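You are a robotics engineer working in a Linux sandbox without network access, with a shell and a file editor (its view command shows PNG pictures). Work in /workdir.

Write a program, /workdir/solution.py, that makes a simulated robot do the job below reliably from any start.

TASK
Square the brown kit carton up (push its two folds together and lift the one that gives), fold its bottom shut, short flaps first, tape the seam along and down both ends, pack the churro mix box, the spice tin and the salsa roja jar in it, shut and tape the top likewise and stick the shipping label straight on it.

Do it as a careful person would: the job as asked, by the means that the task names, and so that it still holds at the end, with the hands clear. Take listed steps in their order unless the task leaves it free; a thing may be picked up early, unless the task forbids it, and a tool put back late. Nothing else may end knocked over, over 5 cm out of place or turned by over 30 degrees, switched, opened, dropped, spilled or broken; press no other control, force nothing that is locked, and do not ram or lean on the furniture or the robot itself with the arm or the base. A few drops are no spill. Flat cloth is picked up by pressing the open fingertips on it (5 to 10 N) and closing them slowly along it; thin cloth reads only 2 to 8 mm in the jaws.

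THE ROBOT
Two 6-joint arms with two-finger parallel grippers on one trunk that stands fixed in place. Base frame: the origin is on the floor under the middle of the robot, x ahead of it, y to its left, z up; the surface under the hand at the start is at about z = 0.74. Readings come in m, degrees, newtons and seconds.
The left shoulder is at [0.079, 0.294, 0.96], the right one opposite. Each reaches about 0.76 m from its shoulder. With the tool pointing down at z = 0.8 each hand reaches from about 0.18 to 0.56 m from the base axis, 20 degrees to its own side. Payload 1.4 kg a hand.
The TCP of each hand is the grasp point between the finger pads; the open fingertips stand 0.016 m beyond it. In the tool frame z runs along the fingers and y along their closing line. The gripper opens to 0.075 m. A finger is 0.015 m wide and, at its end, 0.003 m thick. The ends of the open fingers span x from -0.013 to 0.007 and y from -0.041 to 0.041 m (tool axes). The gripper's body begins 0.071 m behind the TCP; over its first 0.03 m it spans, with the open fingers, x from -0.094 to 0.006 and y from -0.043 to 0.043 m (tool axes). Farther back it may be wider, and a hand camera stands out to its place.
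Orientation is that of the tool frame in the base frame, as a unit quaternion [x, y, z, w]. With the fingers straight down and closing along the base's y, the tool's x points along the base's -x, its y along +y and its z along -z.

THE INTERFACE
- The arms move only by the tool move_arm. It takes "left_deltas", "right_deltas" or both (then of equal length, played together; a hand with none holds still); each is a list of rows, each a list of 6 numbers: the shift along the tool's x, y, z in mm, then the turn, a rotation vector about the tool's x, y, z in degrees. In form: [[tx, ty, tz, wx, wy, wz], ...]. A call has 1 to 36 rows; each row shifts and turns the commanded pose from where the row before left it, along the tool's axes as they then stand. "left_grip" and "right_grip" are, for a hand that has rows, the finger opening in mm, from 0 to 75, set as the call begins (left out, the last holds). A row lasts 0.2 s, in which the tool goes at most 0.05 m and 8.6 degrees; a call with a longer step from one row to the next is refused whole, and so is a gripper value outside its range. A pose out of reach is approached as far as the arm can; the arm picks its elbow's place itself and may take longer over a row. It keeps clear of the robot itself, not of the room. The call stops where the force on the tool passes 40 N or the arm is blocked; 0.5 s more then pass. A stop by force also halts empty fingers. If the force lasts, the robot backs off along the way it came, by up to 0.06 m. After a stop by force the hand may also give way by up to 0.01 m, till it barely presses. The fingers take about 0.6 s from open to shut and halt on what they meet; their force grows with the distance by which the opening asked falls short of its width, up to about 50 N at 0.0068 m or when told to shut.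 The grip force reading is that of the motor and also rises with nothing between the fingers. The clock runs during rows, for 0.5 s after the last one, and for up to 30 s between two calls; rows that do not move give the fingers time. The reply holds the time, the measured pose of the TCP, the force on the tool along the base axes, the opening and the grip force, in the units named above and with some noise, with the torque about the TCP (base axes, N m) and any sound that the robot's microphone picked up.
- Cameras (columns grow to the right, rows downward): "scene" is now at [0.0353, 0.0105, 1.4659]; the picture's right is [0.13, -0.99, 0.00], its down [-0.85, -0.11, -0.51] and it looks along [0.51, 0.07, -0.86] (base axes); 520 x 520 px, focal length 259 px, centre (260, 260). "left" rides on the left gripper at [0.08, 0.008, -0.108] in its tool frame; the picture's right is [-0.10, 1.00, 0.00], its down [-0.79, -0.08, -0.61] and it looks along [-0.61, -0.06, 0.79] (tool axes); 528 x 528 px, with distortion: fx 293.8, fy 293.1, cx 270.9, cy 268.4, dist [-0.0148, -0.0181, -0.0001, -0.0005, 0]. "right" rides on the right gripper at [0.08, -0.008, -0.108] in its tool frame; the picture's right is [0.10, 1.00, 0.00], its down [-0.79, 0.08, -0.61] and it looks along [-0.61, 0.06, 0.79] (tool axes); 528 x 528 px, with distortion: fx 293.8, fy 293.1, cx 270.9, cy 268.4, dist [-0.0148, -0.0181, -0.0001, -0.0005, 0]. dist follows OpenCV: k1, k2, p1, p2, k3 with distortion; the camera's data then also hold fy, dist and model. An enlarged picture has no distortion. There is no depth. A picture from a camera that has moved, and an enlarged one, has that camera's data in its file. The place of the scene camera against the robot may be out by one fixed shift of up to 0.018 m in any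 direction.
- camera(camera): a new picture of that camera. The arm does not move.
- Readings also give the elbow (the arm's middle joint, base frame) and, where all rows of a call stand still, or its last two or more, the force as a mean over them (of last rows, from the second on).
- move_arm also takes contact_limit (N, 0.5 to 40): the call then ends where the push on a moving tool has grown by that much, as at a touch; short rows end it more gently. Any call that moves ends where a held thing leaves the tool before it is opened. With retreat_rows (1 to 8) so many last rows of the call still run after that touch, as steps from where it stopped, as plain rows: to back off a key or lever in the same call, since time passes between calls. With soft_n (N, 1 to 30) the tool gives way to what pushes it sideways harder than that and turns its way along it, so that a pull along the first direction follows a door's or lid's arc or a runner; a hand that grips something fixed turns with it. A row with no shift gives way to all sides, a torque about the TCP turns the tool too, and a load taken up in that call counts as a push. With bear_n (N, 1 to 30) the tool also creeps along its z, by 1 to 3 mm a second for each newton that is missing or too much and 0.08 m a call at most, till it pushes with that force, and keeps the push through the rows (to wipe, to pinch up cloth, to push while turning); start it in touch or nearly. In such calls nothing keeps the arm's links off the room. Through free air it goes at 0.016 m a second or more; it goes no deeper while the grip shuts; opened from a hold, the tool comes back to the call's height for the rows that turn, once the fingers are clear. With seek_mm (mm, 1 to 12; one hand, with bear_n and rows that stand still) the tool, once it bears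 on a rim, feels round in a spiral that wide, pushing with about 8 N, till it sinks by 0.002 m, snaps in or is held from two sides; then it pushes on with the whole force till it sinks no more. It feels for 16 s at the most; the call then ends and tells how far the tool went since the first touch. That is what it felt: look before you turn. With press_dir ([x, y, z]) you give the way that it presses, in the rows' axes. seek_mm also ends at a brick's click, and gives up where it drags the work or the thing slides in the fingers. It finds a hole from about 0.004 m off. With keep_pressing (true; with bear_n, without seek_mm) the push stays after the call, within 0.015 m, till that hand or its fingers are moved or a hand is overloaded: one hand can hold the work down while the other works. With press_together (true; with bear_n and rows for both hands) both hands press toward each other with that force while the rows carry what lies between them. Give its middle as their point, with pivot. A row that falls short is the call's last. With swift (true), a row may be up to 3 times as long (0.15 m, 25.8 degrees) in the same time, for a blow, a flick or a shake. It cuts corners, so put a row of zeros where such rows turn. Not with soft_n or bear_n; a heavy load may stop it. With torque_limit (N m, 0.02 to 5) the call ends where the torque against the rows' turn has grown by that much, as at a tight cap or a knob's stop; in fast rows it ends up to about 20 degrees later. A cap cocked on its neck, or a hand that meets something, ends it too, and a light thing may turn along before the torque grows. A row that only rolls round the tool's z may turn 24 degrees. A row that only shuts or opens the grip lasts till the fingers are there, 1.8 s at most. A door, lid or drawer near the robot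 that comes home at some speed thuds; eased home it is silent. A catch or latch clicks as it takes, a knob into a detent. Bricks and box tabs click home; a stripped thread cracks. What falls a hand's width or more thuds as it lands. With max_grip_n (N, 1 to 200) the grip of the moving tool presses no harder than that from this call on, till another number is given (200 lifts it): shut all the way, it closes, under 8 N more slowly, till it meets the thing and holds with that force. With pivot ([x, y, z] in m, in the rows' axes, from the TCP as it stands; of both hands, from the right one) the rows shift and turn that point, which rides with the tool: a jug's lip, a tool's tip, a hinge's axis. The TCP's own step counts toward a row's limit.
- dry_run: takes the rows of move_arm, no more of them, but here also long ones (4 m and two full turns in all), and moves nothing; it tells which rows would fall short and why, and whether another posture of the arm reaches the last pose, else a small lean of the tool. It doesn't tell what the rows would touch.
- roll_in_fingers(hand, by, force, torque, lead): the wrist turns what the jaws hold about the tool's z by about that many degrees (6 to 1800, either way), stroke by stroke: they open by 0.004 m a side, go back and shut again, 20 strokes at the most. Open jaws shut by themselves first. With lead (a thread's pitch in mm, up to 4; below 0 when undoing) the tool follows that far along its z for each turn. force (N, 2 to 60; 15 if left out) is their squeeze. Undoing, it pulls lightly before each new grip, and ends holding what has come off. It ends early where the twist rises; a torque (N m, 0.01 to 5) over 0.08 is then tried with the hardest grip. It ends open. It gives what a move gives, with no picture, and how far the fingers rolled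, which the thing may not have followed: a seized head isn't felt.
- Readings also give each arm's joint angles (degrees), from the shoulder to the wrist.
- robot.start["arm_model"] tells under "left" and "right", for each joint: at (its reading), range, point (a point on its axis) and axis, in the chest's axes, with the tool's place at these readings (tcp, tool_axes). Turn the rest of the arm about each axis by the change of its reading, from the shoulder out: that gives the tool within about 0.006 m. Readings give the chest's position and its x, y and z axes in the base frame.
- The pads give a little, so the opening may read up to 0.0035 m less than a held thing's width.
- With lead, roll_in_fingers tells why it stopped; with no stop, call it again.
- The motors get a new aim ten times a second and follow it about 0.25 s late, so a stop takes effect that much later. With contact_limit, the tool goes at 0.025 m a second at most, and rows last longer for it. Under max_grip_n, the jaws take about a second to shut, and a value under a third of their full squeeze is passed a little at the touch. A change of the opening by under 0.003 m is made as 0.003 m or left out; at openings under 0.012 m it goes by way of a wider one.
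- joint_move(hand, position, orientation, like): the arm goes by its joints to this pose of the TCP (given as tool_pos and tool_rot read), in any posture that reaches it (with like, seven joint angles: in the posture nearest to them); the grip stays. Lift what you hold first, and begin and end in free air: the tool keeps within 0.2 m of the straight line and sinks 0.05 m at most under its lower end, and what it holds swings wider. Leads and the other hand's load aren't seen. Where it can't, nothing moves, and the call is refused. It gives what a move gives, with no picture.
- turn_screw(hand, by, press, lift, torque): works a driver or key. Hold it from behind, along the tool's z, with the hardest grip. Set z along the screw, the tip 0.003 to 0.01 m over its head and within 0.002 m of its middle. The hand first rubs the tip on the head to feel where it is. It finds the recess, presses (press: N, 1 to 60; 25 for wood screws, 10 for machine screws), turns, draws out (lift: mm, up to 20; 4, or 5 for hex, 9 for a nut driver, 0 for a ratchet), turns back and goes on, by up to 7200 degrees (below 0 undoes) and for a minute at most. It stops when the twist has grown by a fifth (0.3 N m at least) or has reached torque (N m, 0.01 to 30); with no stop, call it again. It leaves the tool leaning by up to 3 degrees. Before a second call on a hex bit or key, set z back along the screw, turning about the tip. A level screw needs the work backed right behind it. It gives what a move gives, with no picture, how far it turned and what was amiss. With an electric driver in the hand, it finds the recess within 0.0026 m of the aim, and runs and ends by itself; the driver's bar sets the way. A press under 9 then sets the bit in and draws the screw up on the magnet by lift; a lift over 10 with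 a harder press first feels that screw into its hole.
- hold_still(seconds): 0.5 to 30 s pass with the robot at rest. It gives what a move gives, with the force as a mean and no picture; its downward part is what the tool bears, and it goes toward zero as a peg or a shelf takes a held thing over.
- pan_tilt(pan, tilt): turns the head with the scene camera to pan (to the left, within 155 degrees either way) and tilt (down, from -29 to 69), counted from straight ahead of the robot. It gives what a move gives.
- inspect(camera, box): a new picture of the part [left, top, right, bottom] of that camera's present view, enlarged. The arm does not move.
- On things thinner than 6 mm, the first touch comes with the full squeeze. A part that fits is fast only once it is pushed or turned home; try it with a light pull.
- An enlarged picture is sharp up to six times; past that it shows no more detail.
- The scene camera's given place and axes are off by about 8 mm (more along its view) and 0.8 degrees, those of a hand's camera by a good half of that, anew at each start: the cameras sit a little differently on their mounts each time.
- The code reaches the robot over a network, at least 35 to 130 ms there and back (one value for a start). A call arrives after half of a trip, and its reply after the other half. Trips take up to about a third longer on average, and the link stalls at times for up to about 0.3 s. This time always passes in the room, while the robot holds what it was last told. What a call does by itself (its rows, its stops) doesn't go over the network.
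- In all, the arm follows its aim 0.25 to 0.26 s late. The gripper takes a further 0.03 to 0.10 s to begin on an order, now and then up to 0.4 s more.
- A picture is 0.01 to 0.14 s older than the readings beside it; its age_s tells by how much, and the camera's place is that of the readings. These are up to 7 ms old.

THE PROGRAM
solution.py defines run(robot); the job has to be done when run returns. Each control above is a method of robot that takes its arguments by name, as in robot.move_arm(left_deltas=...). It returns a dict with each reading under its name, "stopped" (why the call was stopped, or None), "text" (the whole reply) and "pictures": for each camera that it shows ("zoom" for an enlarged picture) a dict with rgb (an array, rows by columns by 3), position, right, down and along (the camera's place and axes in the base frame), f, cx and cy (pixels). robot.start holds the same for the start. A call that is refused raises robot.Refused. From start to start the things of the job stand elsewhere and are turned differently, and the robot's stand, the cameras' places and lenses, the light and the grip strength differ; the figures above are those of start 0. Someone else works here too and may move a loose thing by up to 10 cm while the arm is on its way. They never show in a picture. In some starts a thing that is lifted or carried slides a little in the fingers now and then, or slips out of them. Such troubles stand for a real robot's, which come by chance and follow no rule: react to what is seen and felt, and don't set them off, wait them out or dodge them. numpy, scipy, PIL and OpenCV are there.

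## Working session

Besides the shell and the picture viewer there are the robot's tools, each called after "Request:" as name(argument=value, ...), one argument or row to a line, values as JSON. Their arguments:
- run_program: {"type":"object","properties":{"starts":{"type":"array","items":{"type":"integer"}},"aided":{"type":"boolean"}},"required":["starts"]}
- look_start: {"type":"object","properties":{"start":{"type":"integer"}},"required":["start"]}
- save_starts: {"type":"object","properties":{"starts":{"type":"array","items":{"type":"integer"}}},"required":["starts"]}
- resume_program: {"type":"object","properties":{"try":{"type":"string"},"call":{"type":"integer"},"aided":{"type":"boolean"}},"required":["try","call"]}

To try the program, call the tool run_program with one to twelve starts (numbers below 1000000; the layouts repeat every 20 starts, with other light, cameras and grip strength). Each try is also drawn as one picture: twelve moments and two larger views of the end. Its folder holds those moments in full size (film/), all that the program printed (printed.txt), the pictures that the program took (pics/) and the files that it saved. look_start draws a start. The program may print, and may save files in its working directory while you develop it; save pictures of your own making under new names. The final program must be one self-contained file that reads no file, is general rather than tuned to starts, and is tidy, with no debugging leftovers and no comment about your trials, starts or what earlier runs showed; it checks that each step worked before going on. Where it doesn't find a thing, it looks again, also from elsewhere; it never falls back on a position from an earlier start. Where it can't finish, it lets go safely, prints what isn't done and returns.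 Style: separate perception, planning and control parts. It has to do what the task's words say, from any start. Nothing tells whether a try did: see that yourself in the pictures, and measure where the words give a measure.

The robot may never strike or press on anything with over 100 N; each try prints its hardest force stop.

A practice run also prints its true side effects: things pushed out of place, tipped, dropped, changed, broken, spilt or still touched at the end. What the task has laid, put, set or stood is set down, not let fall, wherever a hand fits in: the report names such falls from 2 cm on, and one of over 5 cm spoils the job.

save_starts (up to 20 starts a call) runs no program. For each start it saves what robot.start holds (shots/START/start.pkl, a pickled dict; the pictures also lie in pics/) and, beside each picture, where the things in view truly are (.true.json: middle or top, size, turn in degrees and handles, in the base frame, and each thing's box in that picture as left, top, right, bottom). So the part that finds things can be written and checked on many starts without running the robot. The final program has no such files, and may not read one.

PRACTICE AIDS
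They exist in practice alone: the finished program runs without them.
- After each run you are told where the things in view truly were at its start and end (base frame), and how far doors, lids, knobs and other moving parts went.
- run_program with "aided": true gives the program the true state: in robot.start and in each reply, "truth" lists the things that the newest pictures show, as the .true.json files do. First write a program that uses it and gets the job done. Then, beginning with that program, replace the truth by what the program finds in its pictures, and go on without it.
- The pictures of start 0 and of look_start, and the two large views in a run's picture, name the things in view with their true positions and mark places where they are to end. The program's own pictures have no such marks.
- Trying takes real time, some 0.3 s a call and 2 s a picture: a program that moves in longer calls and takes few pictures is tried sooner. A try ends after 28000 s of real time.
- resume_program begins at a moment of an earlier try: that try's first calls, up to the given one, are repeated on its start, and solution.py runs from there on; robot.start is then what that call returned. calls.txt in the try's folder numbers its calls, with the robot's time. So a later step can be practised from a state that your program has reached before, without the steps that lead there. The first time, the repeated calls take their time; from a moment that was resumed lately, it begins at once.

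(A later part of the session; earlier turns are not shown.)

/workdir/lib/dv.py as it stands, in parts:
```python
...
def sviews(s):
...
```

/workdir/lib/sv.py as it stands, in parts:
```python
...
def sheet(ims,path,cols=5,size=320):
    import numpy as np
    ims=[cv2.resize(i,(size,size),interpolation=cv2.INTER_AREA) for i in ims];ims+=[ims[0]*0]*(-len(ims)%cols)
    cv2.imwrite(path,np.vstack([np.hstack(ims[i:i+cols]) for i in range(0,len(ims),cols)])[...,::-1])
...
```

```bash
cd /workdir && cat src/50_room* src/60_rig* ; cat mk.sh build.sh lg; cat dev/e7.py
```

```text
# ======================================================================================
# Planning: clearance and routes
# ======================================================================================

NO_BALLS = np.zeros((0, 4))
PEDESTAL = [(pose([0, 0, .9]), np.array([.06, .06, .6])), (pose([.03, .01, 1.5]), np.array([.09, .12, .09]))]


def solid(T, size, middle=(0, 0, 0)):
    """An obstacle: a pose and half sizes."""
    return T @ pose(middle), np.asarray(size) / 2


def sheets(faces):
    """Obstacles for boards with these faces."""
    solids = []
    for a, b, c, d in faces:
        axes = frame(np.cross(b - a, d - a), b - a)
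        solids.append(solid(pose((a + c) / 2, axes), [np.linalg.norm(b - a), np.linalg.norm(d - a), BOARD]))
    return solids


def thing_solids(name, T):
    if name == GUN:
        return [solid(T, [.12, .022, .034]), solid(T, [.1, .1, .058], ROLL), solid(T, [.075, .06, .058], [.21, -.02, 0]),
                solid(T, [.07, .05, .01], [.06, .02, -.024])]
    if name == LABEL:
        return [solid(T, LABEL_SIZE + [0, 0, .004])]
    return [solid(T, GOODS[name])]


def thing_balls(name, T):
    """A thing as balls, in the frame in which it has the pose T."""
    if name == GUN:
        balls = [(x, 0, 0, .017) for x in (-.045, -.015, .015, .045)]
        balls += [(*(ROLL + .03 * heading(a)), .028) for a in range(0, 360, 45)]
        balls += [(*(p + z * Z), .012) for p in (ROLLER, (.215, -.01, 0), (.195, -.02, 0)) for z in (-.017, 0, .017)]
    else:
        size = LABEL_SIZE + .004 if name == LABEL else GOODS[name]
        radius = size.min() / 2
        balls = [(*((size / 2 - radius) * [x, y, 0]), radius) for x in (-1, 0, 1) for y in (-1, 0, 1)]
    balls = np.array(balls)
    return np.c_[apply(T, balls[:, :3]), balls[:, 3]]


def clearance(middles, radii, solids):
    """The least distance between balls (..., n, 3) and obstacles."""
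    least = np.full(middles.shape[:-2], 1.)
    for T, half in solids:
        over = np.abs((middles - T[:3, 3]) @ T[:3, :3]) - half
        distance = np.sqrt((np.maximum(over, 0) ** 2).sum(-1)) + np.minimum(over.max(-1), 0)
        least = np.minimum(least, (distance - radii).min(-1))
    return least


def apart(first, second):
    """The least distance between two sets of balls."""
    (a, a_radii), (b, b_radii) = first, second
    square = (a * a).sum(-1)[..., :, None] + (b * b).sum(-1)[..., None, :] - 2 * a @ np.swapaxes(b, -1, -2)
    return (np.sqrt(np.maximum(square, 0)) - a_radii[:, None] - b_radii).min((-1, -2))


class Room:
    """The obstacles by name."""

    def __init__(self):
        self.solids = {"robot": PEDESTAL, "table": [solid(pose([.7, -.1, TABLE - .05]), [1.1, 2.2, .1])]}

    def without(self, *names):
        return [s for name, solids in self.solids.items() if name not in names for s in solids]


def ease(hand, poses, balls, solids):
    """For tool poses (..., 4, 4): the joints' margin and the clearance of the arm."""
    q, margin = inverse(hand, poses)
    clear = np.full(margin.shape, -1.)
    if (margin > 0).any():
        clear[margin > 0] = clearance(*arm_balls(hand, q[margin > 0], balls), solids)
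    return margin, clear


def merit(hand, strokes, balls, solids, enough=.02):
    """For strokes (n, steps, 4, 4): positive where all steps are in reach and clear, 1 where they amply are."""
    strokes = np.asarray(strokes)
    result = np.minimum((inverse(hand, strokes)[1].min(-1) - 3) / 12, 1)
    for part in np.array_split(np.flatnonzero(result > 0), 1 + len(result) * strokes.shape[1] // 2000):
        if len(part):
            result[part] = np.minimum(result[part], ease(hand, strokes[part], balls, solids)[1].min(-1) / enough)
    return result


def joint_line(hand, a, b, step=.02):
    """Joint angles from a to b, so close that no part of the arm jumps farther than the step."""
    travel = np.radians(np.abs(b - a)) @ [.5, .5, .4, .28, .22, .14]
    return np.linspace(a, b, 2 + int(travel / step))


def find_route(hand, start, goal, balls, solids, other):
    """Joint waypoints from start to goal that keep clear of the obstacles and of the other arm's balls."""
    def room(q):
        own = arm_balls(hand, q, balls)
        return np.minimum(clearance(*own, solids), apart(own, other) - .01)

    ends = np.array([start, goal])
    end_room, end_tools = room(ends), forward(hand, ends)

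    def passable(q):
        away = np.linalg.norm(forward(hand, q)[:, None, :3, 3] - end_tools[:, :3, 3], axis=-1)
        return room(q) >= np.minimum((end_room - .003 + .15 * away).min(1), .025)

    if passable(joint_line(hand, start, goal)).all():
        return [start, goal]
    random = np.random.default_rng(0)
    near = [shifted(backed(T, back), up * Z) for T in end_tools for back in (0, .05, .1) for up in (0, .05, .11, .2)]
    q, margin = inverse(hand, np.array(near))
    nodes = np.vstack([ends, q[margin > 1], rest_angles(hand)])
    blocked = set()
    for count in (30, 80, 150):
        mixes = start + (goal - start) * random.uniform(-.1, 1.1, (count, 6)) + random.normal(0, 1, (count, 6)) * [15, 20, 20, 25, 20, 20]
        mixes = np.clip(mixes, LIMITS[:, 0] + 3, LIMITS[:, 1] - 3)
        mixes = mixes[np.abs(inverse(hand, forward(hand, mixes))[0] - mixes).max(1) < .1]
        nodes = np.vstack([nodes, mixes[passable(mixes)]])
        cost = np.linalg.norm((nodes[:, None] - nodes) * [1.5, 1.5, 1.2, .8, .7, .5], axis=-1) + 15
        queue, done = [(cost[0, 1], 0., [0])], set()
        for _ in range(400):
            if not queue:
                break
            _, length, path = heapq.heappop(queue)
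            last, leg = path[-1], tuple(path[-2:])
            if last in done or leg in blocked:
                continue
            if len(leg) == 2 and not passable(joint_line(hand, *nodes[list(leg)])).all():
                blocked.add(leg)
                continue
            if last == 1:
                return list(nodes[path])
            done.add(last)
            for k in set(range(len(nodes))) - done:
                heapq.heappush(queue, (length + cost[last, k] + cost[k, 1] * (k != 1), length + cost[last, k], path + [k]))
    raise Failure(f"no clear way for the {hand} arm")


def rest_pose(hand):
    """Where a hand waits, out of the way and of the cameras' sight."""
    out = heading(55 * SIDE[hand])
    return pose([.06, .3 * SIDE[hand], 1.03] + .27 * out, frame(-Z + .15 * out, -out))


def rest_angles(hand):
    return inverse(hand, rest_pose(hand))[0]


# ======================================================================================
# Control: the robot, moved in true (calibrated) poses
# ======================================================================================

ROW_TIME, ROW_SHIFT, ROW_TURN, ROWS_A_CALL = .2, .048, 8.2, 36


class Stopped(Failure):
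    """The robot ended a move early."""


class Aim:
    """A tool pose, with the force that a point of the tool is to exert there."""

    def __init__(self, T, force=(0, 0, 0), at=fingertip()):
        self.T, self.force, self.at = T, np.array(force, float), at

    def toward(self, other, t):
        return Aim(between(self.T, other.T, t), self.force * (1 - t) + other.force * t, other.at)


class Load:
    """What a hand carries: its name, its pose in the tool frame, its weight and where that acts."""

    def __init__(self, name, T, weight=0., middle=(0, 0, 0)):
        self.name, self.T, self.weight, self.middle = name, T, weight, apply(T, middle)


class Rig:
    def __init__(self, robot, room):
        self.robot, self.room, self.calibration = robot, room, Calibration()
        self.reply, self.read_poses, self.readings, self.widths = {}, {}, {}, {}
        self.read(robot.start)
        self.commanded = dict(self.read_poses)
        self.aims = {hand: Aim(self.tool(hand)) for hand in HANDS}
        self.openings = dict(self.widths)
        self.loads = {hand: None for hand in HANDS}
        self.scene = robot.start["pictures"]["scene"]

    def read(self, reply):
        self.reply = reply
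        for hand in HANDS:
            self.read_poses[hand] = pose(reply[hand + "_tool_pos"], Rotation.from_quat(reply[hand + "_tool_rot"]).as_matrix())
            self.readings[hand] = np.delete(reply[hand + "_joint angles"], 2)
            exact = inverse(hand, self.read_poses[hand])[0]
            if np.abs(exact - self.readings[hand]).max() < .5:
                self.readings[hand] = exact
            self.widths[hand] = reply[hand + "_gripper_width"]

    def angles(self, hand):
        return self.readings[hand] + self.calibration.offsets[hand]

    def tool(self, hand):
        return forward(hand, self.angles(hand))

    def balls(self, hand, width=None):
        load = self.loads[hand]
        carried = thing_balls(load.name, load.T) if load else NO_BALLS
        return np.vstack([hand_balls(self.widths[hand] if width is None else width), carried])

    def body(self, hand):
        return arm_balls(hand, self.angles(hand), self.balls(hand))

    def recalibrate(self, calibration):
        self.calibration = calibration
        self.aims = {hand: Aim(self.tool(hand)) for hand in HANDS}

    def command_for(self, hand, q, aim=None):
        """The pose to command so that the arm comes to rest at the true angles q."""
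        ahead = q - self.calibration.offsets[hand]
        if self.loads[hand]:
            ahead = ahead + give(hand, q, self.loads[hand].middle, self.loads[hand].weight * Z)
        if aim is not None and aim.force.any():
            ahead = ahead + give(hand, q, aim.at, aim.force)
        return forward(hand, np.clip(ahead, LIMITS[:, 0] + .5, LIMITS[:, 1] - .5))

    def send(self, commands, openings=None, **options):
        """Plays lists of commanded poses, one per row."""
        count = max(len(poses) for poses in commands.values())
        for first in range(0, count, ROWS_A_CALL):
            call = dict(options)
            for hand, poses in commands.items():
                rows = []
                for k in range(first, min(count, first + ROWS_A_CALL)):
                    target = poses[min(k, len(poses) - 1)]
                    step = inv(self.commanded[hand]) @ target
                    rows.append(np.r_[1000 * step[:3, 3], rotation_vector(step[:3, :3])].tolist())
                    self.commanded[hand] = target
                call[hand + "_deltas"] = rows
                if first == 0 and hand in (openings or {}):
                    self.openings[hand] = openings[hand]
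                    call[hand + "_grip"] = 1000 * float(openings[hand])
            self.read(self.robot.move_arm(**call))
            if self.reply["stopped"]:
                for hand in commands:
                    self.commanded[hand], self.aims[hand] = self.read_poses[hand], Aim(self.tool(hand))
                raise Stopped(self.reply["stopped"])

    def stroke(self, paths, speed=.12, turning=35, openings=None, wait=0., **options):
        """Takes the hands through their lists of aims or poses, in step and in straight lines."""
        paths = {hand: [a if isinstance(a, Aim) else Aim(a) for a in path] for hand, path in paths.items()}
        commands = {hand: [] for hand in paths}
        last, aims = dict(self.commanded), dict(self.aims)

        def command(hand, aim):
            q, margin = inverse(hand, aim.T)
            if margin < -15:
                raise Failure(f"a pose is out of the {hand} arm's reach")
            return self.command_for(hand, q, aim)

        for k in range(max(len(path) for path in paths.values())):
            goals = {hand: path[min(k, len(path) - 1)] for hand, path in paths.items()}
            ends = {hand: command(hand, aim) for hand, aim in goals.items()}
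            spans = np.array([gap(last[hand], ends[hand]) for hand in paths]).max(0)
            count = max(1, int(np.ceil((spans / [speed, turning]).max() / ROW_TIME - .1)))
            for hand in paths:
                drift = inv(command(hand, aims[hand])) @ last[hand]
                for t in np.arange(1, count + 1) / count:
                    commands[hand].append(command(hand, aims[hand].toward(goals[hand], t)) @ between(drift, np.eye(4), t))
            last.update(ends)
            aims.update(goals)
        self.aims = aims
        rest = round(wait / ROW_TIME)
        self.send(self.paced({hand: poses + poses[-1:] * rest for hand, poses in commands.items()}), openings, **options)

    def paced(self, commands, factor=1):
        """Splits the rows that are too long."""
        result = {hand: [] for hand in commands}
        last = dict(self.commanded)
        for poses in zip(*commands.values()):
            spans = np.array([gap(last[hand], T) for hand, T in zip(commands, poses)]).max(0)
            count = int((spans / [ROW_SHIFT, ROW_TURN]).max() / factor) + 1
            for hand, T in zip(commands, poses):
                result[hand] += [between(last[hand], T, (k + 1) / count) for k in range(count)]
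                last[hand] = T
        return result

    def grip(self, openings, wait=.4, **options):
        self.send({hand: [self.commanded[hand]] * max(1, round(wait / ROW_TIME)) for hand in openings}, openings, **options)

    def pause(self, seconds):
        while seconds > .4:
            self.read(self.robot.hold_still(seconds=min(seconds, 30.)))
            seconds -= 30

    def travel(self, goals, openings=None, ignoring=()):
        """Brings the hands to their poses through free air, together where they can."""
        openings = openings or {}
        solids = self.room.without(*ignoring)
        balls = {hand: self.balls(hand, max(self.widths[hand], openings.get(hand, 0))) for hand in HANDS}
        targets = {}
        for hand, T in goals.items():
            targets[hand], margin = inverse(hand, T)
            if margin < 0:
                raise Failure(f"a pose is out of the {hand} arm's reach")
        for order in itertools.permutations(goals):
            at, routes = {hand: self.angles(hand) for hand in HANDS}, {}
            try:
                for hand in order:
                    other = arm_balls(OTHER[hand], at[OTHER[hand]], balls[OTHER[hand]])
                    routes[hand] = find_route(hand, at[hand], targets[hand], balls[hand], solids, other)
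                    at[hand] = targets[hand]
                break
            except Failure:
                if order[-1] == next(iter(goals)):
                    raise
        pace = 1 if any(self.loads[hand] for hand in goals) else 2
        rows = {hand: self.timed(hand, route, pace) for hand, route in routes.items()}
        if len(rows) == 2:
            first, second = order
            for delay in range(len(rows[first]) + 1):
                timing = {first: rows[first], second: rows[second][:1] * delay + rows[second]}
                count = max(len(q) for q in timing.values())
                timing = {hand: np.array(q + q[-1:] * (count - len(q))) for hand, q in timing.items()}
                if apart(*(arm_balls(hand, timing[hand], balls[hand]) for hand in HANDS)).min() > .03:
                    break
            rows = timing
        commands = {hand: [self.command_for(hand, q) for q in angles[1:]] for hand, angles in rows.items()}
        self.aims.update({hand: Aim(T) for hand, T in goals.items()})
        self.send(self.paced(commands, pace), openings, **({"swift": True} if pace > 1 else {}))

    @staticmethod
    def timed(hand, route, pace):
        """The joint angles at each row of a route, slower around its corners."""
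        rows = [route[0]]
        for a, b in zip(route, route[1:]):
            tools = forward(hand, np.linspace(a, b, 9))
            span = max((np.array(gap(p, q)) / [ROW_SHIFT, ROW_TURN]).max() for p, q in zip(tools, tools[1:])) * 8.3
            steps = np.ones(int(span / pace) + 1 + (pace > 1))
            steps[[0, -1]] = 1 / pace
            rows += [a + (b - a) * t for t in np.cumsum(steps) / steps.sum()]
        return rows

    def settle(self, *hands, within=.002):
        """Moves hands that stand in free air by what they still lack to their aims."""
        commands = {}
        for hand in hands:
            lack = self.aims[hand].T @ inv(self.tool(hand))
            distance, angle = gap(self.aims[hand].T, self.tool(hand))
            if distance > within or angle > 1.5:
                commands[hand] = [lack @ self.commanded[hand]]
        if commands:
            self.send(self.paced(commands))

    def view(self, camera, around=None):
        """A new view; the scene camera's is enlarged to the given points."""
        if around is None:
            picture = self.robot.camera(camera=camera)["pictures"][camera]
        else:
            whole = View("scene", self.scene, picture_pose(self.scene) @ self.calibration.errors["scene"])
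            uv, size = whole.project(around), np.array(whole.rgb.shape[1::-1])
            low, high = np.clip(uv.min(0), 0, size - 60), np.clip(uv.max(0), 60, size)
            picture = self.robot.inspect(camera="scene", box=[int(c) for c in (*low, *high)])["pictures"]["zoom"]
        view = View(camera, picture, picture_pose(picture))
        view.readings = dict(self.readings)
        view.mount = view.T if camera == "scene" else inv(self.read_poses[camera]) @ view.T
        view.T = self.calibration.camera_pose(view)
        for hand in HANDS:
            view.hide(*self.body(hand))
        if camera == "scene" and np.linalg.norm(view.T[:2, 3]) > .2:
            view.hide(np.linspace([0, 0, .6], [0, 0, 1.45], 30), np.full(30, .035))
            view.hide(np.array([[.03, y, 1.47] for y in (-.05, 0, .05)]), np.full(3, .06))
        return view
#!/bin/sh
cat /workdir/src/[0-9]*.py > /workdir/lib/core.py
#!/bin/sh
( echo "import sys; sys.path.insert(0,'/workdir/lib')"; cat $1; cat <<'EOT'

_run=run
def run(robot):
    import contextlib,traceback
    with open('log.txt','w',buffering=1) as f, contextlib.redirect_stdout(f):
        try: _run(robot)
        except Exception: traceback.print_exc(file=f)
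EOT
) > /workdir/solution.py
#!/bin/sh
d=$(ls -d /workdir/runs/* | tail -1); echo $d; sed 's/np.float64//g' $d/log.txt | cut -c1-${1:-220}
from mot import *
def run(robot):
    g=Rig(robot)
    def geo():
        c=thing(g.truth,'brown kit carton');yaw=np.radians(c['yaw']);e=np.array([np.cos(yaw),np.sin(yaw),0]);a=np.cross(Z,e)
        O=np.array(c['centre']);O[2]=.74;return O,e,a
    def lw():
        for t in g.truth:
            if 'left wall' in t['name']: return t['now']
            if 'back wall' in t['name']: return 180-t['now']
    O,e,a=geo();W=.007
    TIP={'left':np.array([-.003,-.002,.016]),'right':np.array([-.003,W/2+.002,.016])}
    def L(h,s,z,lean=45):
        lean*=SG[h];fw=15 if lean>0 else 0
        d=-Z*np.cos(np.radians(lean))+e*np.sin(np.radians(lean));R=rot(e,fw)@frame(d,x=-a)
        return pose(O+e*s+Z*z-R@TIP[h],R)
    def at(h): p=app(g.T[h],TIP[h])-O;return np.array([p@e,p[2]])
    def rep(tag): print(f"{tag} l={at('left')*1e3} r={at('right')*1e3} F={g.F['left']@e:.1f},{g.F['right']@e:.1f},{g.F['right'][2]:.1f} w={g.w['right']} lw={lw()}")
    np.set_printoptions(precision=1)
    g.go(left=[L('left',-.135,.03),L('left',-.135,-.005)],right=[L('right',.285,.04),L('right',.285,.002)],grip=dict(left=0,right=W*1000),v=.08);rep('touch')
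    g.go(left=L('left',-.11+.015,-.005),right=L('right',.26-.015,.002),v=.04);rep('load')
    g.go(left=L('left',-.11+.03,-.003),right=L('right',.26-.03,.05),v=.04);rep('lift')
    for p in (.042,.054,.066,.08):
        g.go(left=L('left',-.11+p,-.003),right=L('right',.26-p,.06),v=.04);rep(p)
        if lw()>6: break
    else: return
    g.snap(O+e*.075,.5)
    def arc(A):
        t=np.radians(A);f=np.array([.11+.15*np.cos(t),.004+.15*np.sin(t)]);d=unit(f-[-.11,0]);pen=np.interp(A,[20,50,90],[p,.03,.02])
        return L('left',-.11+pen*d[0],-.004),L('right',*(f-pen*d))
    A0=22
    for A in [35,50,70,90,100,110]:
        P=[arc(x) for x in np.linspace(A0,A,4)];A0=A
        g.go(left=[q[0] for q in P],right=[q[1] for q in P],v=.05);rep(A)
    g.snap(O+e*.075,.5)
    g.read(robot.hold_still(seconds=30));g.pic('scene');rep('held')
    for A in [100,90,80,70,60,45,30]:
        t=np.radians(A);f=np.array([.11+.16*np.cos(t)+.01,.004+.16*np.sin(t)])
        g.go(right=L('right',*f),left=L('left',-.112,-.004),v=.05);rep(A)
    g.snap(O+e*.075,.5)
```

View /workdir/start0/pics/000_scene.png

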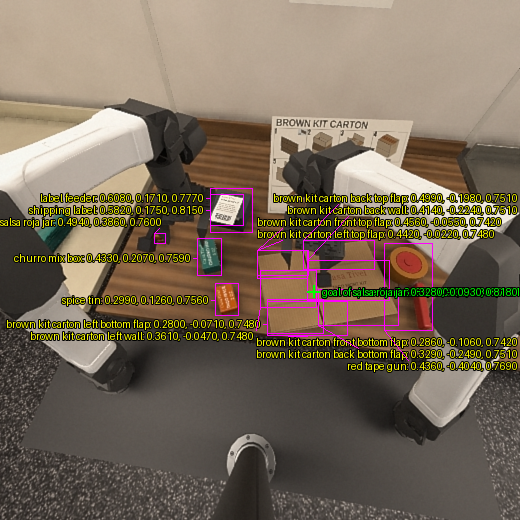

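```bash
cd /workdir && ls runs pics dev lib; cat lib/gun.py; cat dev/c1.py; cat lib/sv.py lib/dv.py; cat start0/pics/000_scene.true.json 2>/dev/null | head -c 3000; ls shots/0 shots/0/pics
```

```text
dev:
ba.py
ba2.py
ba3.py
c1.py
c2.py
c3.py
c4.py
e1.py
e2.py
e3.py
e4.py
e5.py
e6.py
e7.py
e8.py
k0.py
k1.py
leaf.pkl
pin.py
pins.pkl
s1.py

lib:
__pycache__
cam.py
core.py
dv.py
gun.py
kin.py
mot.py
sv.py

pics:

runs:
002_start0
003_start0
004_start0
005_start17
006_start17
007_start17
008_start17
009_start17
010_start17
011_start17
012_start17
013_start17
014_start17
015_start17
016_start17
017_start17
018_start17
019_start17
020_start0
020_start1
020_start10
020_start11
020_start2
020_start3
020_start4
020_start5
020_start6
020_start7
020_start8
020_start9
from kin import *
ROLLER=np.array([.235,-.035,0])
def gun_at(P,t,el):
    c,s=np.cos(np.radians(el)),np.sin(np.radians(el));u=-(t*c+Z*s);v=-t*s+Z*c;R=np.c_[u,v,np.cross(u,v)]
    return pose(P-R@ROLLER,R)
def grip_on(beta,flip,along=.04):
    c,s=np.cos(np.radians(beta)),np.sin(np.radians(beta));z=np.array([s,0,-c]);x=np.array([c,0,s])*(1 if flip else -1)
    return pose([along,0,0],frame(z,x=x))
def lying(p,yaw): return pose([p[0],p[1],.769],rot(Z,yaw))
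import sys;sys.path.insert(0,'/workdir/lib')
from dv import *
import time,pickle
TN={BOX:BOX,TIN:TIN,JAR:JAR,GUN:'red tape gun',LABEL:'shipping label'}
def tplace(tr,n):
    t=tr.get(TN.get(n,n))
    return t and np.array([*(t['handles'][0] if n==GUN else t['centre'])[:2],t['yaw']])
def err(p,t,n=''):
    if t is None or p is None: return np.zeros(3)*np.nan
    d=(p-t)*[1e3,1e3,1];d[2]=0 if n==JAR else wrap(d[2],180);return d
if __name__=='__main__':
  np.set_printoptions(precision=1)
  for s in map(int,sys.argv[1:]):
    V=[v for v in sviews(s) if v.tag!='shut'];tr=truths(s);t0=time.time();vs=V[:4]
    c,q=find_flat_carton(vs);th={};qs=[q];
    ok=lambda x,y:(y<c[1]+.55)&(x<.78)
    for n in (GUN,LABEL,BOX,TIN,JAR):
        def allowed(x,y):
            m=ok(x,y)
            if GUN in th: m=m&(y>c[1])
            return m
        p,q=find_thing(vs,n,allowed);qs.append(q)
        if q>.3: th[n]=p
    t1=time.time();cal,c2,th2,share=calibrate(V[1:],c,th)
    print(s,'q',(np.array(qs)*100).round(),f'share {share:.2f} t {t1-t0:.1f} {time.time()-t1:.1f}','C',err(c2,tplace(tr,'brown kit carton')),*[f'{n[:3]}{err(p,tplace(tr,n),n)}' for n,p in th2.items()])
    k=np.r_[[1e3]*3,[1]*3];print('    S',cal.values[:6]*k,'L',cal.offsets[LEFT],cal.values[12:18]*k,'R',cal.offsets[RIGHT],cal.values[24:]*k)
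    F=np.concatenate([flat_carton_faces(c2)]+[thing_faces(n,p) for n,p in th2.items()])
    sheet([draw(v,F) for v in V[1:]],f'/tmp/c{s}.png',5,380)
import pickle,cv2,glob
def survey(s):
    out=pickle.load(open(sorted(glob.glob(f'/workdir/runs/*_start{s}/survey.pkl'))[-1],'rb'))
    for o in out: o['pic']['rgb']=cv2.imdecode(o['pic']['rgb'],1)
    return out
def sheet(ims,path,cols=5,size=320):
    import numpy as np
    ims=[cv2.resize(i,(size,size),interpolation=cv2.INTER_AREA) for i in ims];ims+=[ims[0]*0]*(-len(ims)%cols)
    cv2.imwrite(path,np.vstack([np.hstack(ims[i:i+cols]) for i in range(0,len(ims),cols)])[...,::-1])
def truths(s):
    import json
    out={}
    for f in glob.glob(f'/workdir/shots/{s%20}/pics/*.true.json'):
        for t in json.load(open(f))['things']: out.setdefault(t['name'],t)
    if s<12:
        for o in survey(s):
            for t in o['truth'] or []: out.setdefault(t['name'],t)
    return out
from core import *
from sv import survey,sheet,truths
np.set_printoptions(precision=2,suppress=True,linewidth=220)
def draw(view,faces,edges=None,scale=1):
    im=view.rgb.copy();im[view.clear<.5]//=2;im=cv2.resize(im,None,fx=scale,fy=scale,interpolation=cv2.INTER_CUBIC)
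    for f in faces:
        P=np.concatenate([np.linspace(f[k],f[(k+1)%4],6) for k in range(4)]);uv=view.project(P)
        if np.abs(uv).max()<3000: cv2.polylines(im,[((uv*scale-.5)*16).astype(np.int32)],True,(0,255,255),1,cv2.LINE_AA,4)
    if edges is not None:
        for p in edges.found: cv2.circle(im,tuple(int(c) for c in p*scale),1,(255,0,255),-1)
    return im
def sviews(s):
    out=[]
    for o in survey(s):
        v=View(o['h'] or 'scene',o['pic'],picture_pose(o['pic']));v.tag=o['tag']
        v.readings=v.q={h:inverse(h,o['T'][h])[0] for h in HANDS}
        v.mount=inv(o['T'][o['h']])@v.T if o['h'] else v.T
        for h in HANDS: v.hide(*arm_balls(h,v.q[h],hand_balls(0 if o['tag']=='shut' else OPEN)))
        out.append(v)
    return out
shots/0:
pics
start.pkl

shots/0/pics:
000_left.json
000_left.png
000_left.true.json
000_right.json
000_right.png
000_right.true.json
000_scene.json
000_scene.png
000_scene.true.json
```

```bash
cd /workdir && ./mk.sh && cat > /tmp/v.py <<'E'
import sys;sys.path.insert(0,'/workdir/lib')
from dv import *
for s in (4,):
    V=sviews(s)
    print([(i,v.tag,v.camera,v.rgb.shape) for i,v in enumerate(V)])
    sheet([v.rgb for v in V],'/workdir/m.png',6,330)
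E
python /tmp/v.py; ls runs/00[2-4]*/pics | head -50; cat dev/s1.py; cat shots/0/pics/000_scene.true.json | python -m json.tool --compact | head -c 5000
```

```text
[(0, 'scene', 'scene', (520, 520, 3)), (1, 'zoom', 'scene', (520, 520, 3)), (2, 'zoom', 'scene', (520, 520, 3)), (3, 'zoom', 'scene', (520, 520, 3)), (4, 'hand', 'left', (528, 528, 3)), (5, 'hand', 'left', (528, 528, 3)), (6, 'hand', 'left', (528, 528, 3)), (7, 'hand', 'left', (528, 528, 3)), (8, 'hand', 'left', (528, 528, 3)), (9, 'hand', 'left', (528, 528, 3)), (10, 'hand', 'left', (528, 528, 3)), (11, 'hand', 'left', (528, 528, 3)), (12, 'shut', 'left', (528, 528, 3)), (13, 'hand', 'right', (528, 528, 3)), (14, 'hand', 'right', (528, 528, 3)), (15, 'hand', 'right', (528, 528, 3)), (16, 'hand', 'right', (528, 528, 3)), (17, 'hand', 'right', (528, 528, 3)), (18, 'hand', 'right', (528, 528, 3)), (19, 'hand', 'right', (528, 528, 3)), (20, 'hand', 'right', (528, 528, 3)), (21, 'shut', 'right', (528, 528, 3))]
runs/002_start0/pics:
000_left.json
000_left.png
000_right.json
000_right.png
000_scene.json
000_scene.png
003_scene.json
003_scene.png
004_zoom.json
004_zoom.png
005_zoom.json
005_zoom.png
006_zoom.json
006_zoom.png
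007_zoom.json
007_zoom.png
008_zoom.json
008_zoom.png
009_zoom.json
009_zoom.png
010_zoom.json
010_zoom.png
011_zoom.json
011_zoom.png
012_zoom.json
012_zoom.png

runs/003_start0/pics:
000_left.json
000_left.png
000_right.json
000_right.png
000_scene.json
000_scene.png
021_right.json
021_right.png
022_zoom.json
022_zoom.png
023_zoom.json
023_zoom.png
027_right.json
027_right.png
028_zoom.json
028_zoom.png
029_zoom.json
029_zoom.png
032_right.json
032_right.png
033_zoom.json
from mot import *
from cam import *
def down(p,yaw,fw=0):
    d=rot(Z,yaw)@X;return pose(p,rot(np.cross(d,Z),fw)@frame(-Z,x=-d))
def views(s):
    m=np.array([1,s,1])
    return [down(m*[.30,.28,1.0],-20*s,0),down(m*[.28,.08,1.0],0,0),down(m*[.45,.28,.96],-70*s,0),down(m*[.42,.05,.98],35*s,16),
      down(m*[.33,.45,.97],-45*s,0),pose(m*[.40,.10,.90],frame([0,-s,-1],x=-X)),pose(m*[.52,.2,.98],frame([1,0,-.3],x=s*Y)),down(m*[.30,.28,1.0],-20*s,0)]
def run(robot):
    g=Rig(robot);out=[]
    def keep(tag,p,h=None):
        d=dict(p);d['rgb']=cv2.imencode('.png',p['rgb'])[1];out.append(dict(tag=tag,pic=d,h=h,q=dict(g.q),T=dict(g.T),F=dict(g.F),truth=g.truth))
    park=lambda h: g.jump(h,down([.2,.55*SG[h],1.0],0))
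    for h in SG: park(h)
    p=g.pic('scene');keep('scene',p);c=Cam(p)
    for x,y in [(.42,.25),(.42,-.1),(.42,-.45)]:
        P=np.array([[x+i*.26,y+j*.21,.76] for i in (-1,1) for j in (-1,1)]);uv=c.proj(P);lo=np.clip(uv.min(0),0,480);hi=np.clip(uv.max(0),40,520)
        keep('zoom',g.pic('scene',[int(v) for v in (*lo,*hi)]))
    for h in SG:
        for T in views(SG[h]):
            try: g.jump(h,T)
            except robot.Refused as e: print(e);continue
            keep('hand',g.pic(h),h)
        g.grip(**{h:0},rows=4);keep('shut',g.pic(h),h);park(h)
    pickle.dump(out,open('survey.pkl','wb'))
{"time_s":0.0,"things":[{"name":"brown kit carton","centre":[0.371,-0.08,0.742],"size":[0.22,0.101,0.004],"yaw":-73.0,"tilt":0,"foot_top_z":[0.74,0.743]},{"name":"churro mix box","centre":[0.433,0.207,0.759],"size":[0.105,0.052,0.038],"yaw":23.0,"tilt":0,"foot_top_z":[0.74,0.778],"box":[197,238,221,275]},{"name":"brown kit carton inside","top":[0.328,-0.093,0.818],"size":[0.208,0.138],"yaw":-73.0},{"name":"spice tin","centre":[0.299,0.126,0.756],"size":[0.08,0.05,0.032],"yaw":25.0,"tilt":0,"foot_top_z":[0.74,0.772],"box":[215,283,238,315]},{"name":"salsa roja jar","centre":[0.494,0.386,0.76],"size":[0.054,0.054,0.041],"yaw":-111.0,"tilt":0,"foot_top_z":[0.74,0.781],"box":[154,233,165,243]},{"name":"shipping label","centre":[0.582,0.175,0.815],"size":[0.076,0.114,0.0],"yaw":-97.0,"tilt":0,"foot_top_z":[0.814,0.816],"box":[210,194,243,225]},{"name":"brown kit carton left bottom flap","centre":[0.28,-0.071,0.748],"handles":[[0.258,-0.103,0.749]],"moves":"turns","axis":[0.29,-0.96,0.03],"pivot":[0.316,-0.06,0.748],"now":0.0,"shut_open":[90.0,0.0],"box":[267,299,323,333]},{"name":"brown kit carton left wall","centre":[0.361,-0.047,0.748],"moves":"turns","axis":[-0.96,-0.29,0.0],"pivot":[0.383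,-0.118,0.749],"now":2.0,"shut_open":[90.0,0.0],"box":[260,270,316,307]},{"name":"brown kit carton front bottom flap","centre":[0.286,-0.106,0.742],"handles":[[0.247,-0.08,0.742]],"moves":"turns","axis":[-0.29,0.96,0.0],"pivot":[0.323,-0.095,0.742],"now":0.0,"shut_open":[90.0,0.0],"box":[267,301,347,335]},{"name":"brown kit carton left top flap","centre":[0.442,-0.022,0.748],"handles":[[0.471,-0.014,0.748]],"moves":"turns","axis":[-0.29,0.96,-0.03],"pivot":[0.406,-0.033,0.748],"now":0.0,"shut_open":[90.0,0.0],"box":[257,250,307,278]},{"name":"brown kit carton front top flap","centre":[0.456,-0.055,0.742],"handles":[[0.485,-0.046,0.742]],"moves":"turns","axis":[0.29,-0.96,0.0],"pivot":[0.42,-0.066,0.742],"now":0.0,"shut_open":[90.0,0.0],"box":[257,250,308,275]},{"name":"brown kit carton back wall","centre":[0.414,-0.224,0.751],"moves":"turns","axis":[-0.96,-0.29,0.0],"pivot":[0.446,-0.329,0.749],"now":178.0,"shut_open":[90.0,0.0],"box":[307,260,389,300]},{"name":"brown kit carton back bottom flap","centre":[0.329,-0.249,0.751],"handles":[[0.311,-0.292,0.751]],"moves":"turns","axis":[0.29,-0.96,0.0],"pivot":[0.366,-0.238,0.751],"now":0.0,"shut_open":[90.0,0.0],"box":[318,289,398,325]},{"name":"brown kit carton back top flap","centre":[0.499,-0.198,0.751],"handles":[[0.528,-0.19,0.751]],"moves":"turns","axis":[-0.29,0.96,0.0],"pivot":[0.463,-0.209,0.751],"now":0.0,"shut_open":[90.0,0.0],"box":[303,240,374,269]},{"name":"label feeder","centre":[0.608,0.171,0.777],"size":[0.12,0.118,0.075],"yaw":-97.0,"tilt":0,"foot_top_z":[0.74,0.815],"box":[210,188,252,232]},{"name":"red tape gun","centre":[0.436,-0.404,0.769],"size":[0.307,0.125,0.058],"yaw":0.0,"tilt":0,"foot_top_z":[0.74,0.798],"handles":[[0.342,-0.42,0.769]],"box":[384,243,432,330]}]}
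```

```bash
cd /workdir && time python dev/c1.py 0 4 7 2>&1 | cut -c1-250
```

```text
0 q [ 51.  67.  75. 100.  62.  53.] share 0.88 t 1.9 10.0 C [ 6.9 -2.8 -0.7] tap[ 8.  -2.8  0.5] lab[ 7.4 -5.7 -0.8] chu[10.8 -3.6 -0.2] spi[ 9.3 -3.  -0.4] sal[11.3 -4.4  0. ]
    S [13.7  2.  14.  -0.2  0.5 -0.1] L [ 0.2  0.2 -0.2 -2.6 -0.   1.7] [ 1.7  3.8  5.3  0.3  0.3 -0. ] R [-0.3  0.2 -0.3 -1.2  0.1 -0.3] [-4.7  4.5 -2.6 -0.4 -0.   0.2]
4 q [50. 25. 99. 90. 35. 24.] share 0.91 t 2.0 6.4 C [-1.6  4.1  0.5] lab[-7.1  4.6  0.9] chu[-6.   2.6  0.9] spi[-3.1  4.4  0.3]
    S [ -0.8   6.1 -11.   -0.3   0.1  -0.4] L [-0.7  0.6  0.2  1.6 -1.4 -2.7] [-6.3  5.1  7.1 -0.2 -0.   0.2] R [-0.   0.2  0.2 -0.4 -1.8  1.1] [ 0.6  2.9 -0.1  0.3  0.1 -0. ]
7 q [52. 70. 85.  4. 53. 78.] share 0.88 t 1.7 8.4 C [-3.6 -0.5  0.1] tap[1.3 1.3 2. ] lab[-249.8  167.1   88.6] spi[-4.  -0.5  1.1] sal[-2.8 -0.2  0. ]
    S [ 4.1  5.8  3.4 -0.6  0.3 -0.3] L [ 0.7  0.4  0.2  0.1  0.3 -2.2] [4.5 5.1 0.7 0.  0.1 0.2] R [0.1 0.3 0.2 0.1 0.8 0.9] [ 0.   7.1  7.  -0.3 -0.1 -0. ]
real	0m32.834s
user	0m38.254s
sys	0m0.538s
```

View /workdir/m.png

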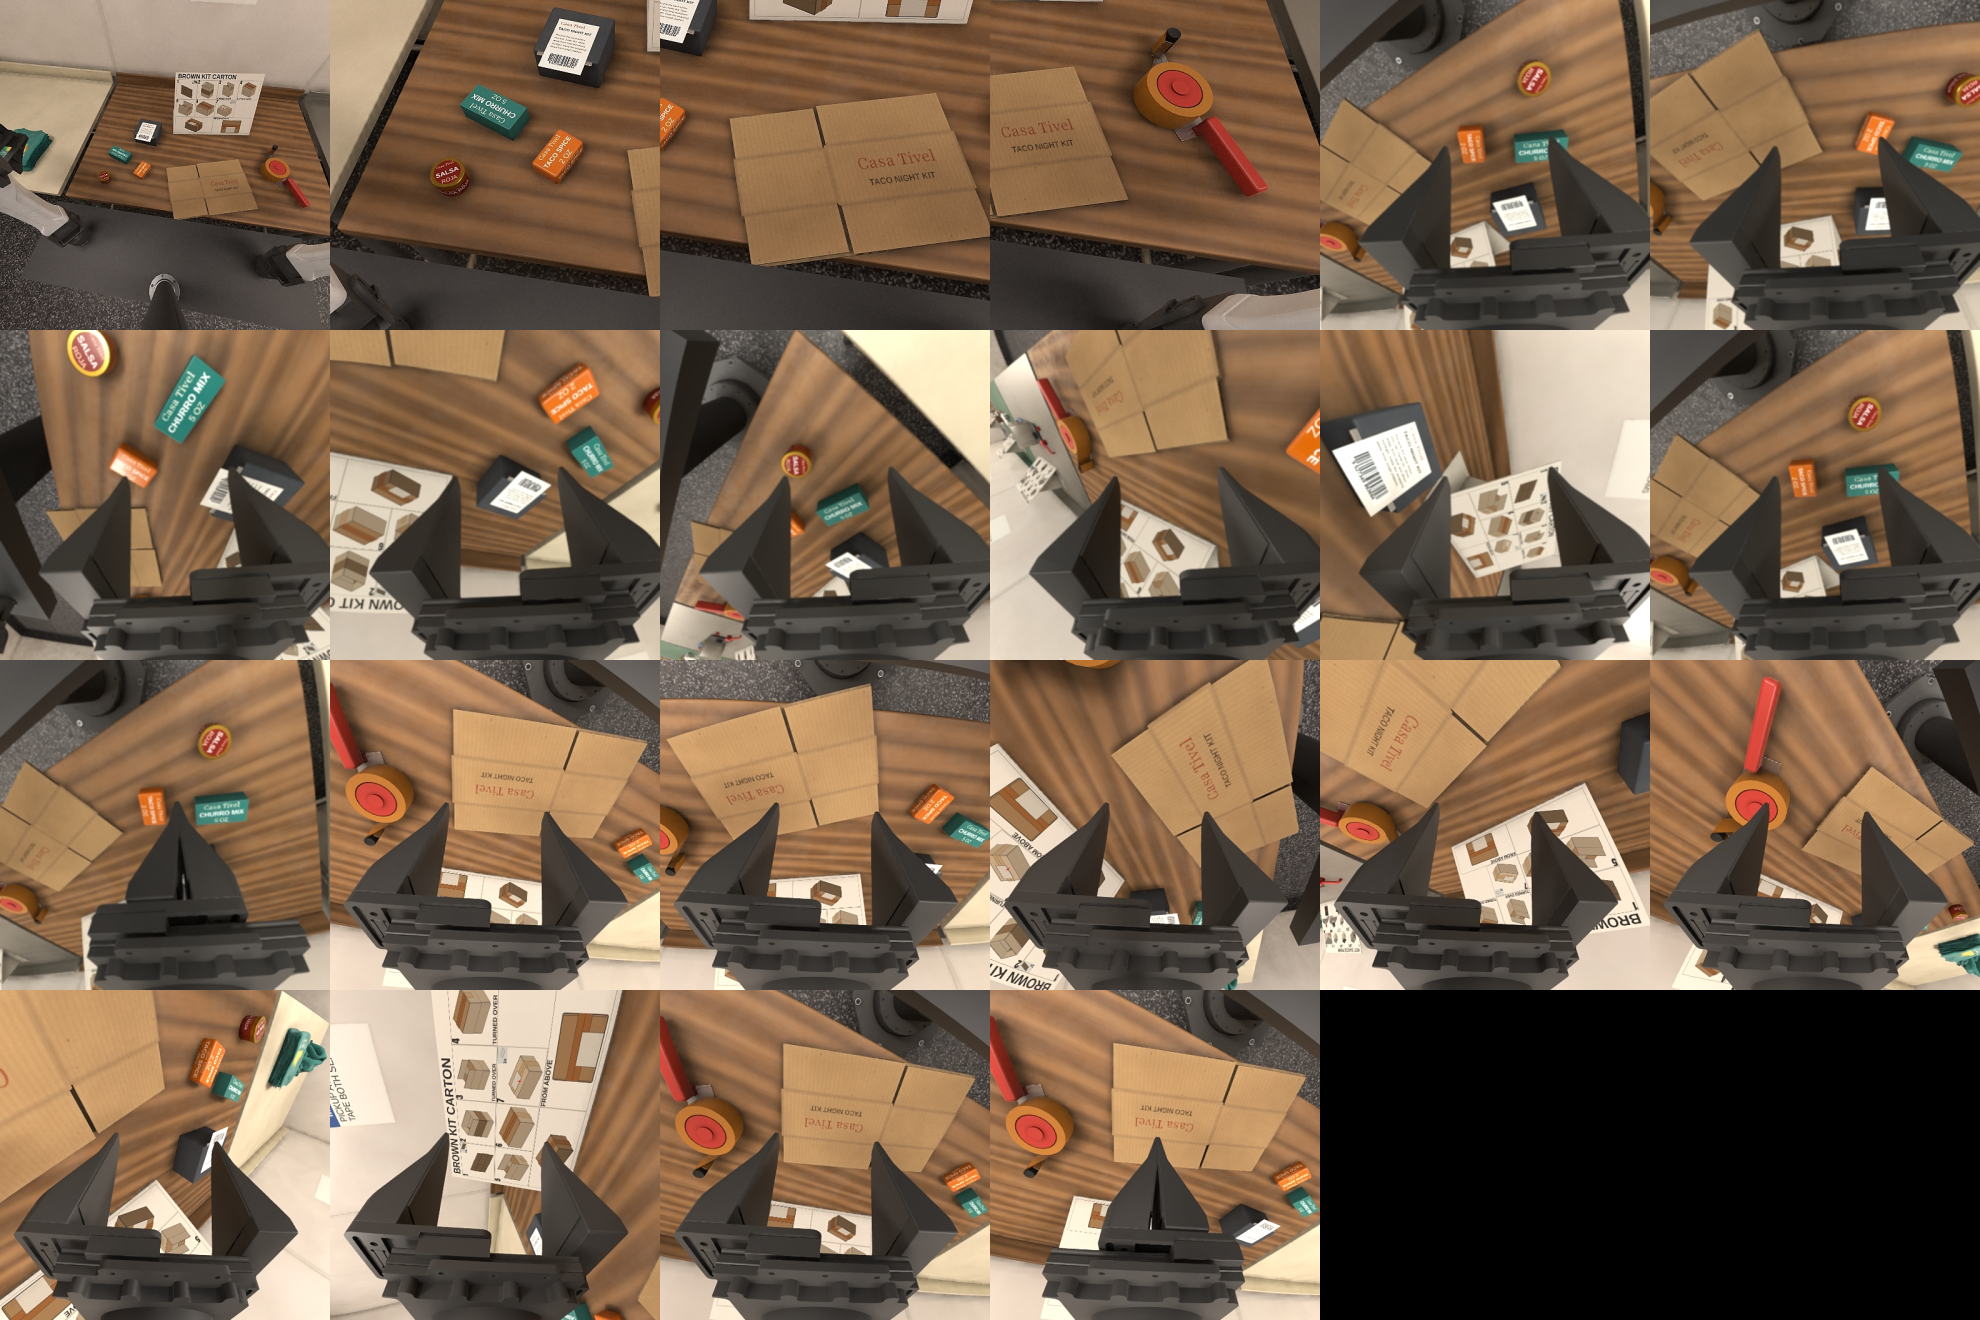

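```bash
cd /workdir && ls runs/003_start0/pics/*.png runs/002_start0/pics/*.png | xargs -n1 basename | tr '\n' ' '; cat mont.py; python mont.py m2.png 4 480 $(ls runs/003_start0/pics/*zoom.png | head -8)
```

```text
000_left.png 000_right.png 000_scene.png 003_scene.png 004_zoom.png 005_zoom.png 006_zoom.png 007_zoom.png 008_zoom.png 009_zoom.png 010_zoom.png 011_zoom.png 012_zoom.png 000_left.png 000_right.png 000_scene.png 021_right.png 022_zoom.png 023_zoom.png 027_right.png 028_zoom.png 029_zoom.png 032_right.png 033_zoom.png 034_zoom.png 038_right.png 039_zoom.png 040_zoom.png import sys
from PIL import Image, ImageDraw
def mont(files,out,cols=2,size=None,label=True):
    ims=[Image.open(f).convert('RGB') for f in files]
    if size: ims=[i.resize((size,int(size*i.height/i.width)),Image.LANCZOS) for i in ims]
    w=max(i.width for i in ims);h=max(i.height for i in ims)
    rows=(len(ims)+cols-1)//cols
    M=Image.new('RGB',(w*cols,h*rows))
    for k,i in enumerate(ims):
        if label: ImageDraw.Draw(i).text((3,3),'/'.join(files[k].split('/')[-3::2]),fill=(255,255,0))
        M.paste(i,((k%cols)*w,(k//cols)*h))
    M.save(out)
if __name__=='__main__':
    mont(sys.argv[4:],sys.argv[1],int(sys.argv[2]),int(sys.argv[3]) or None)
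```

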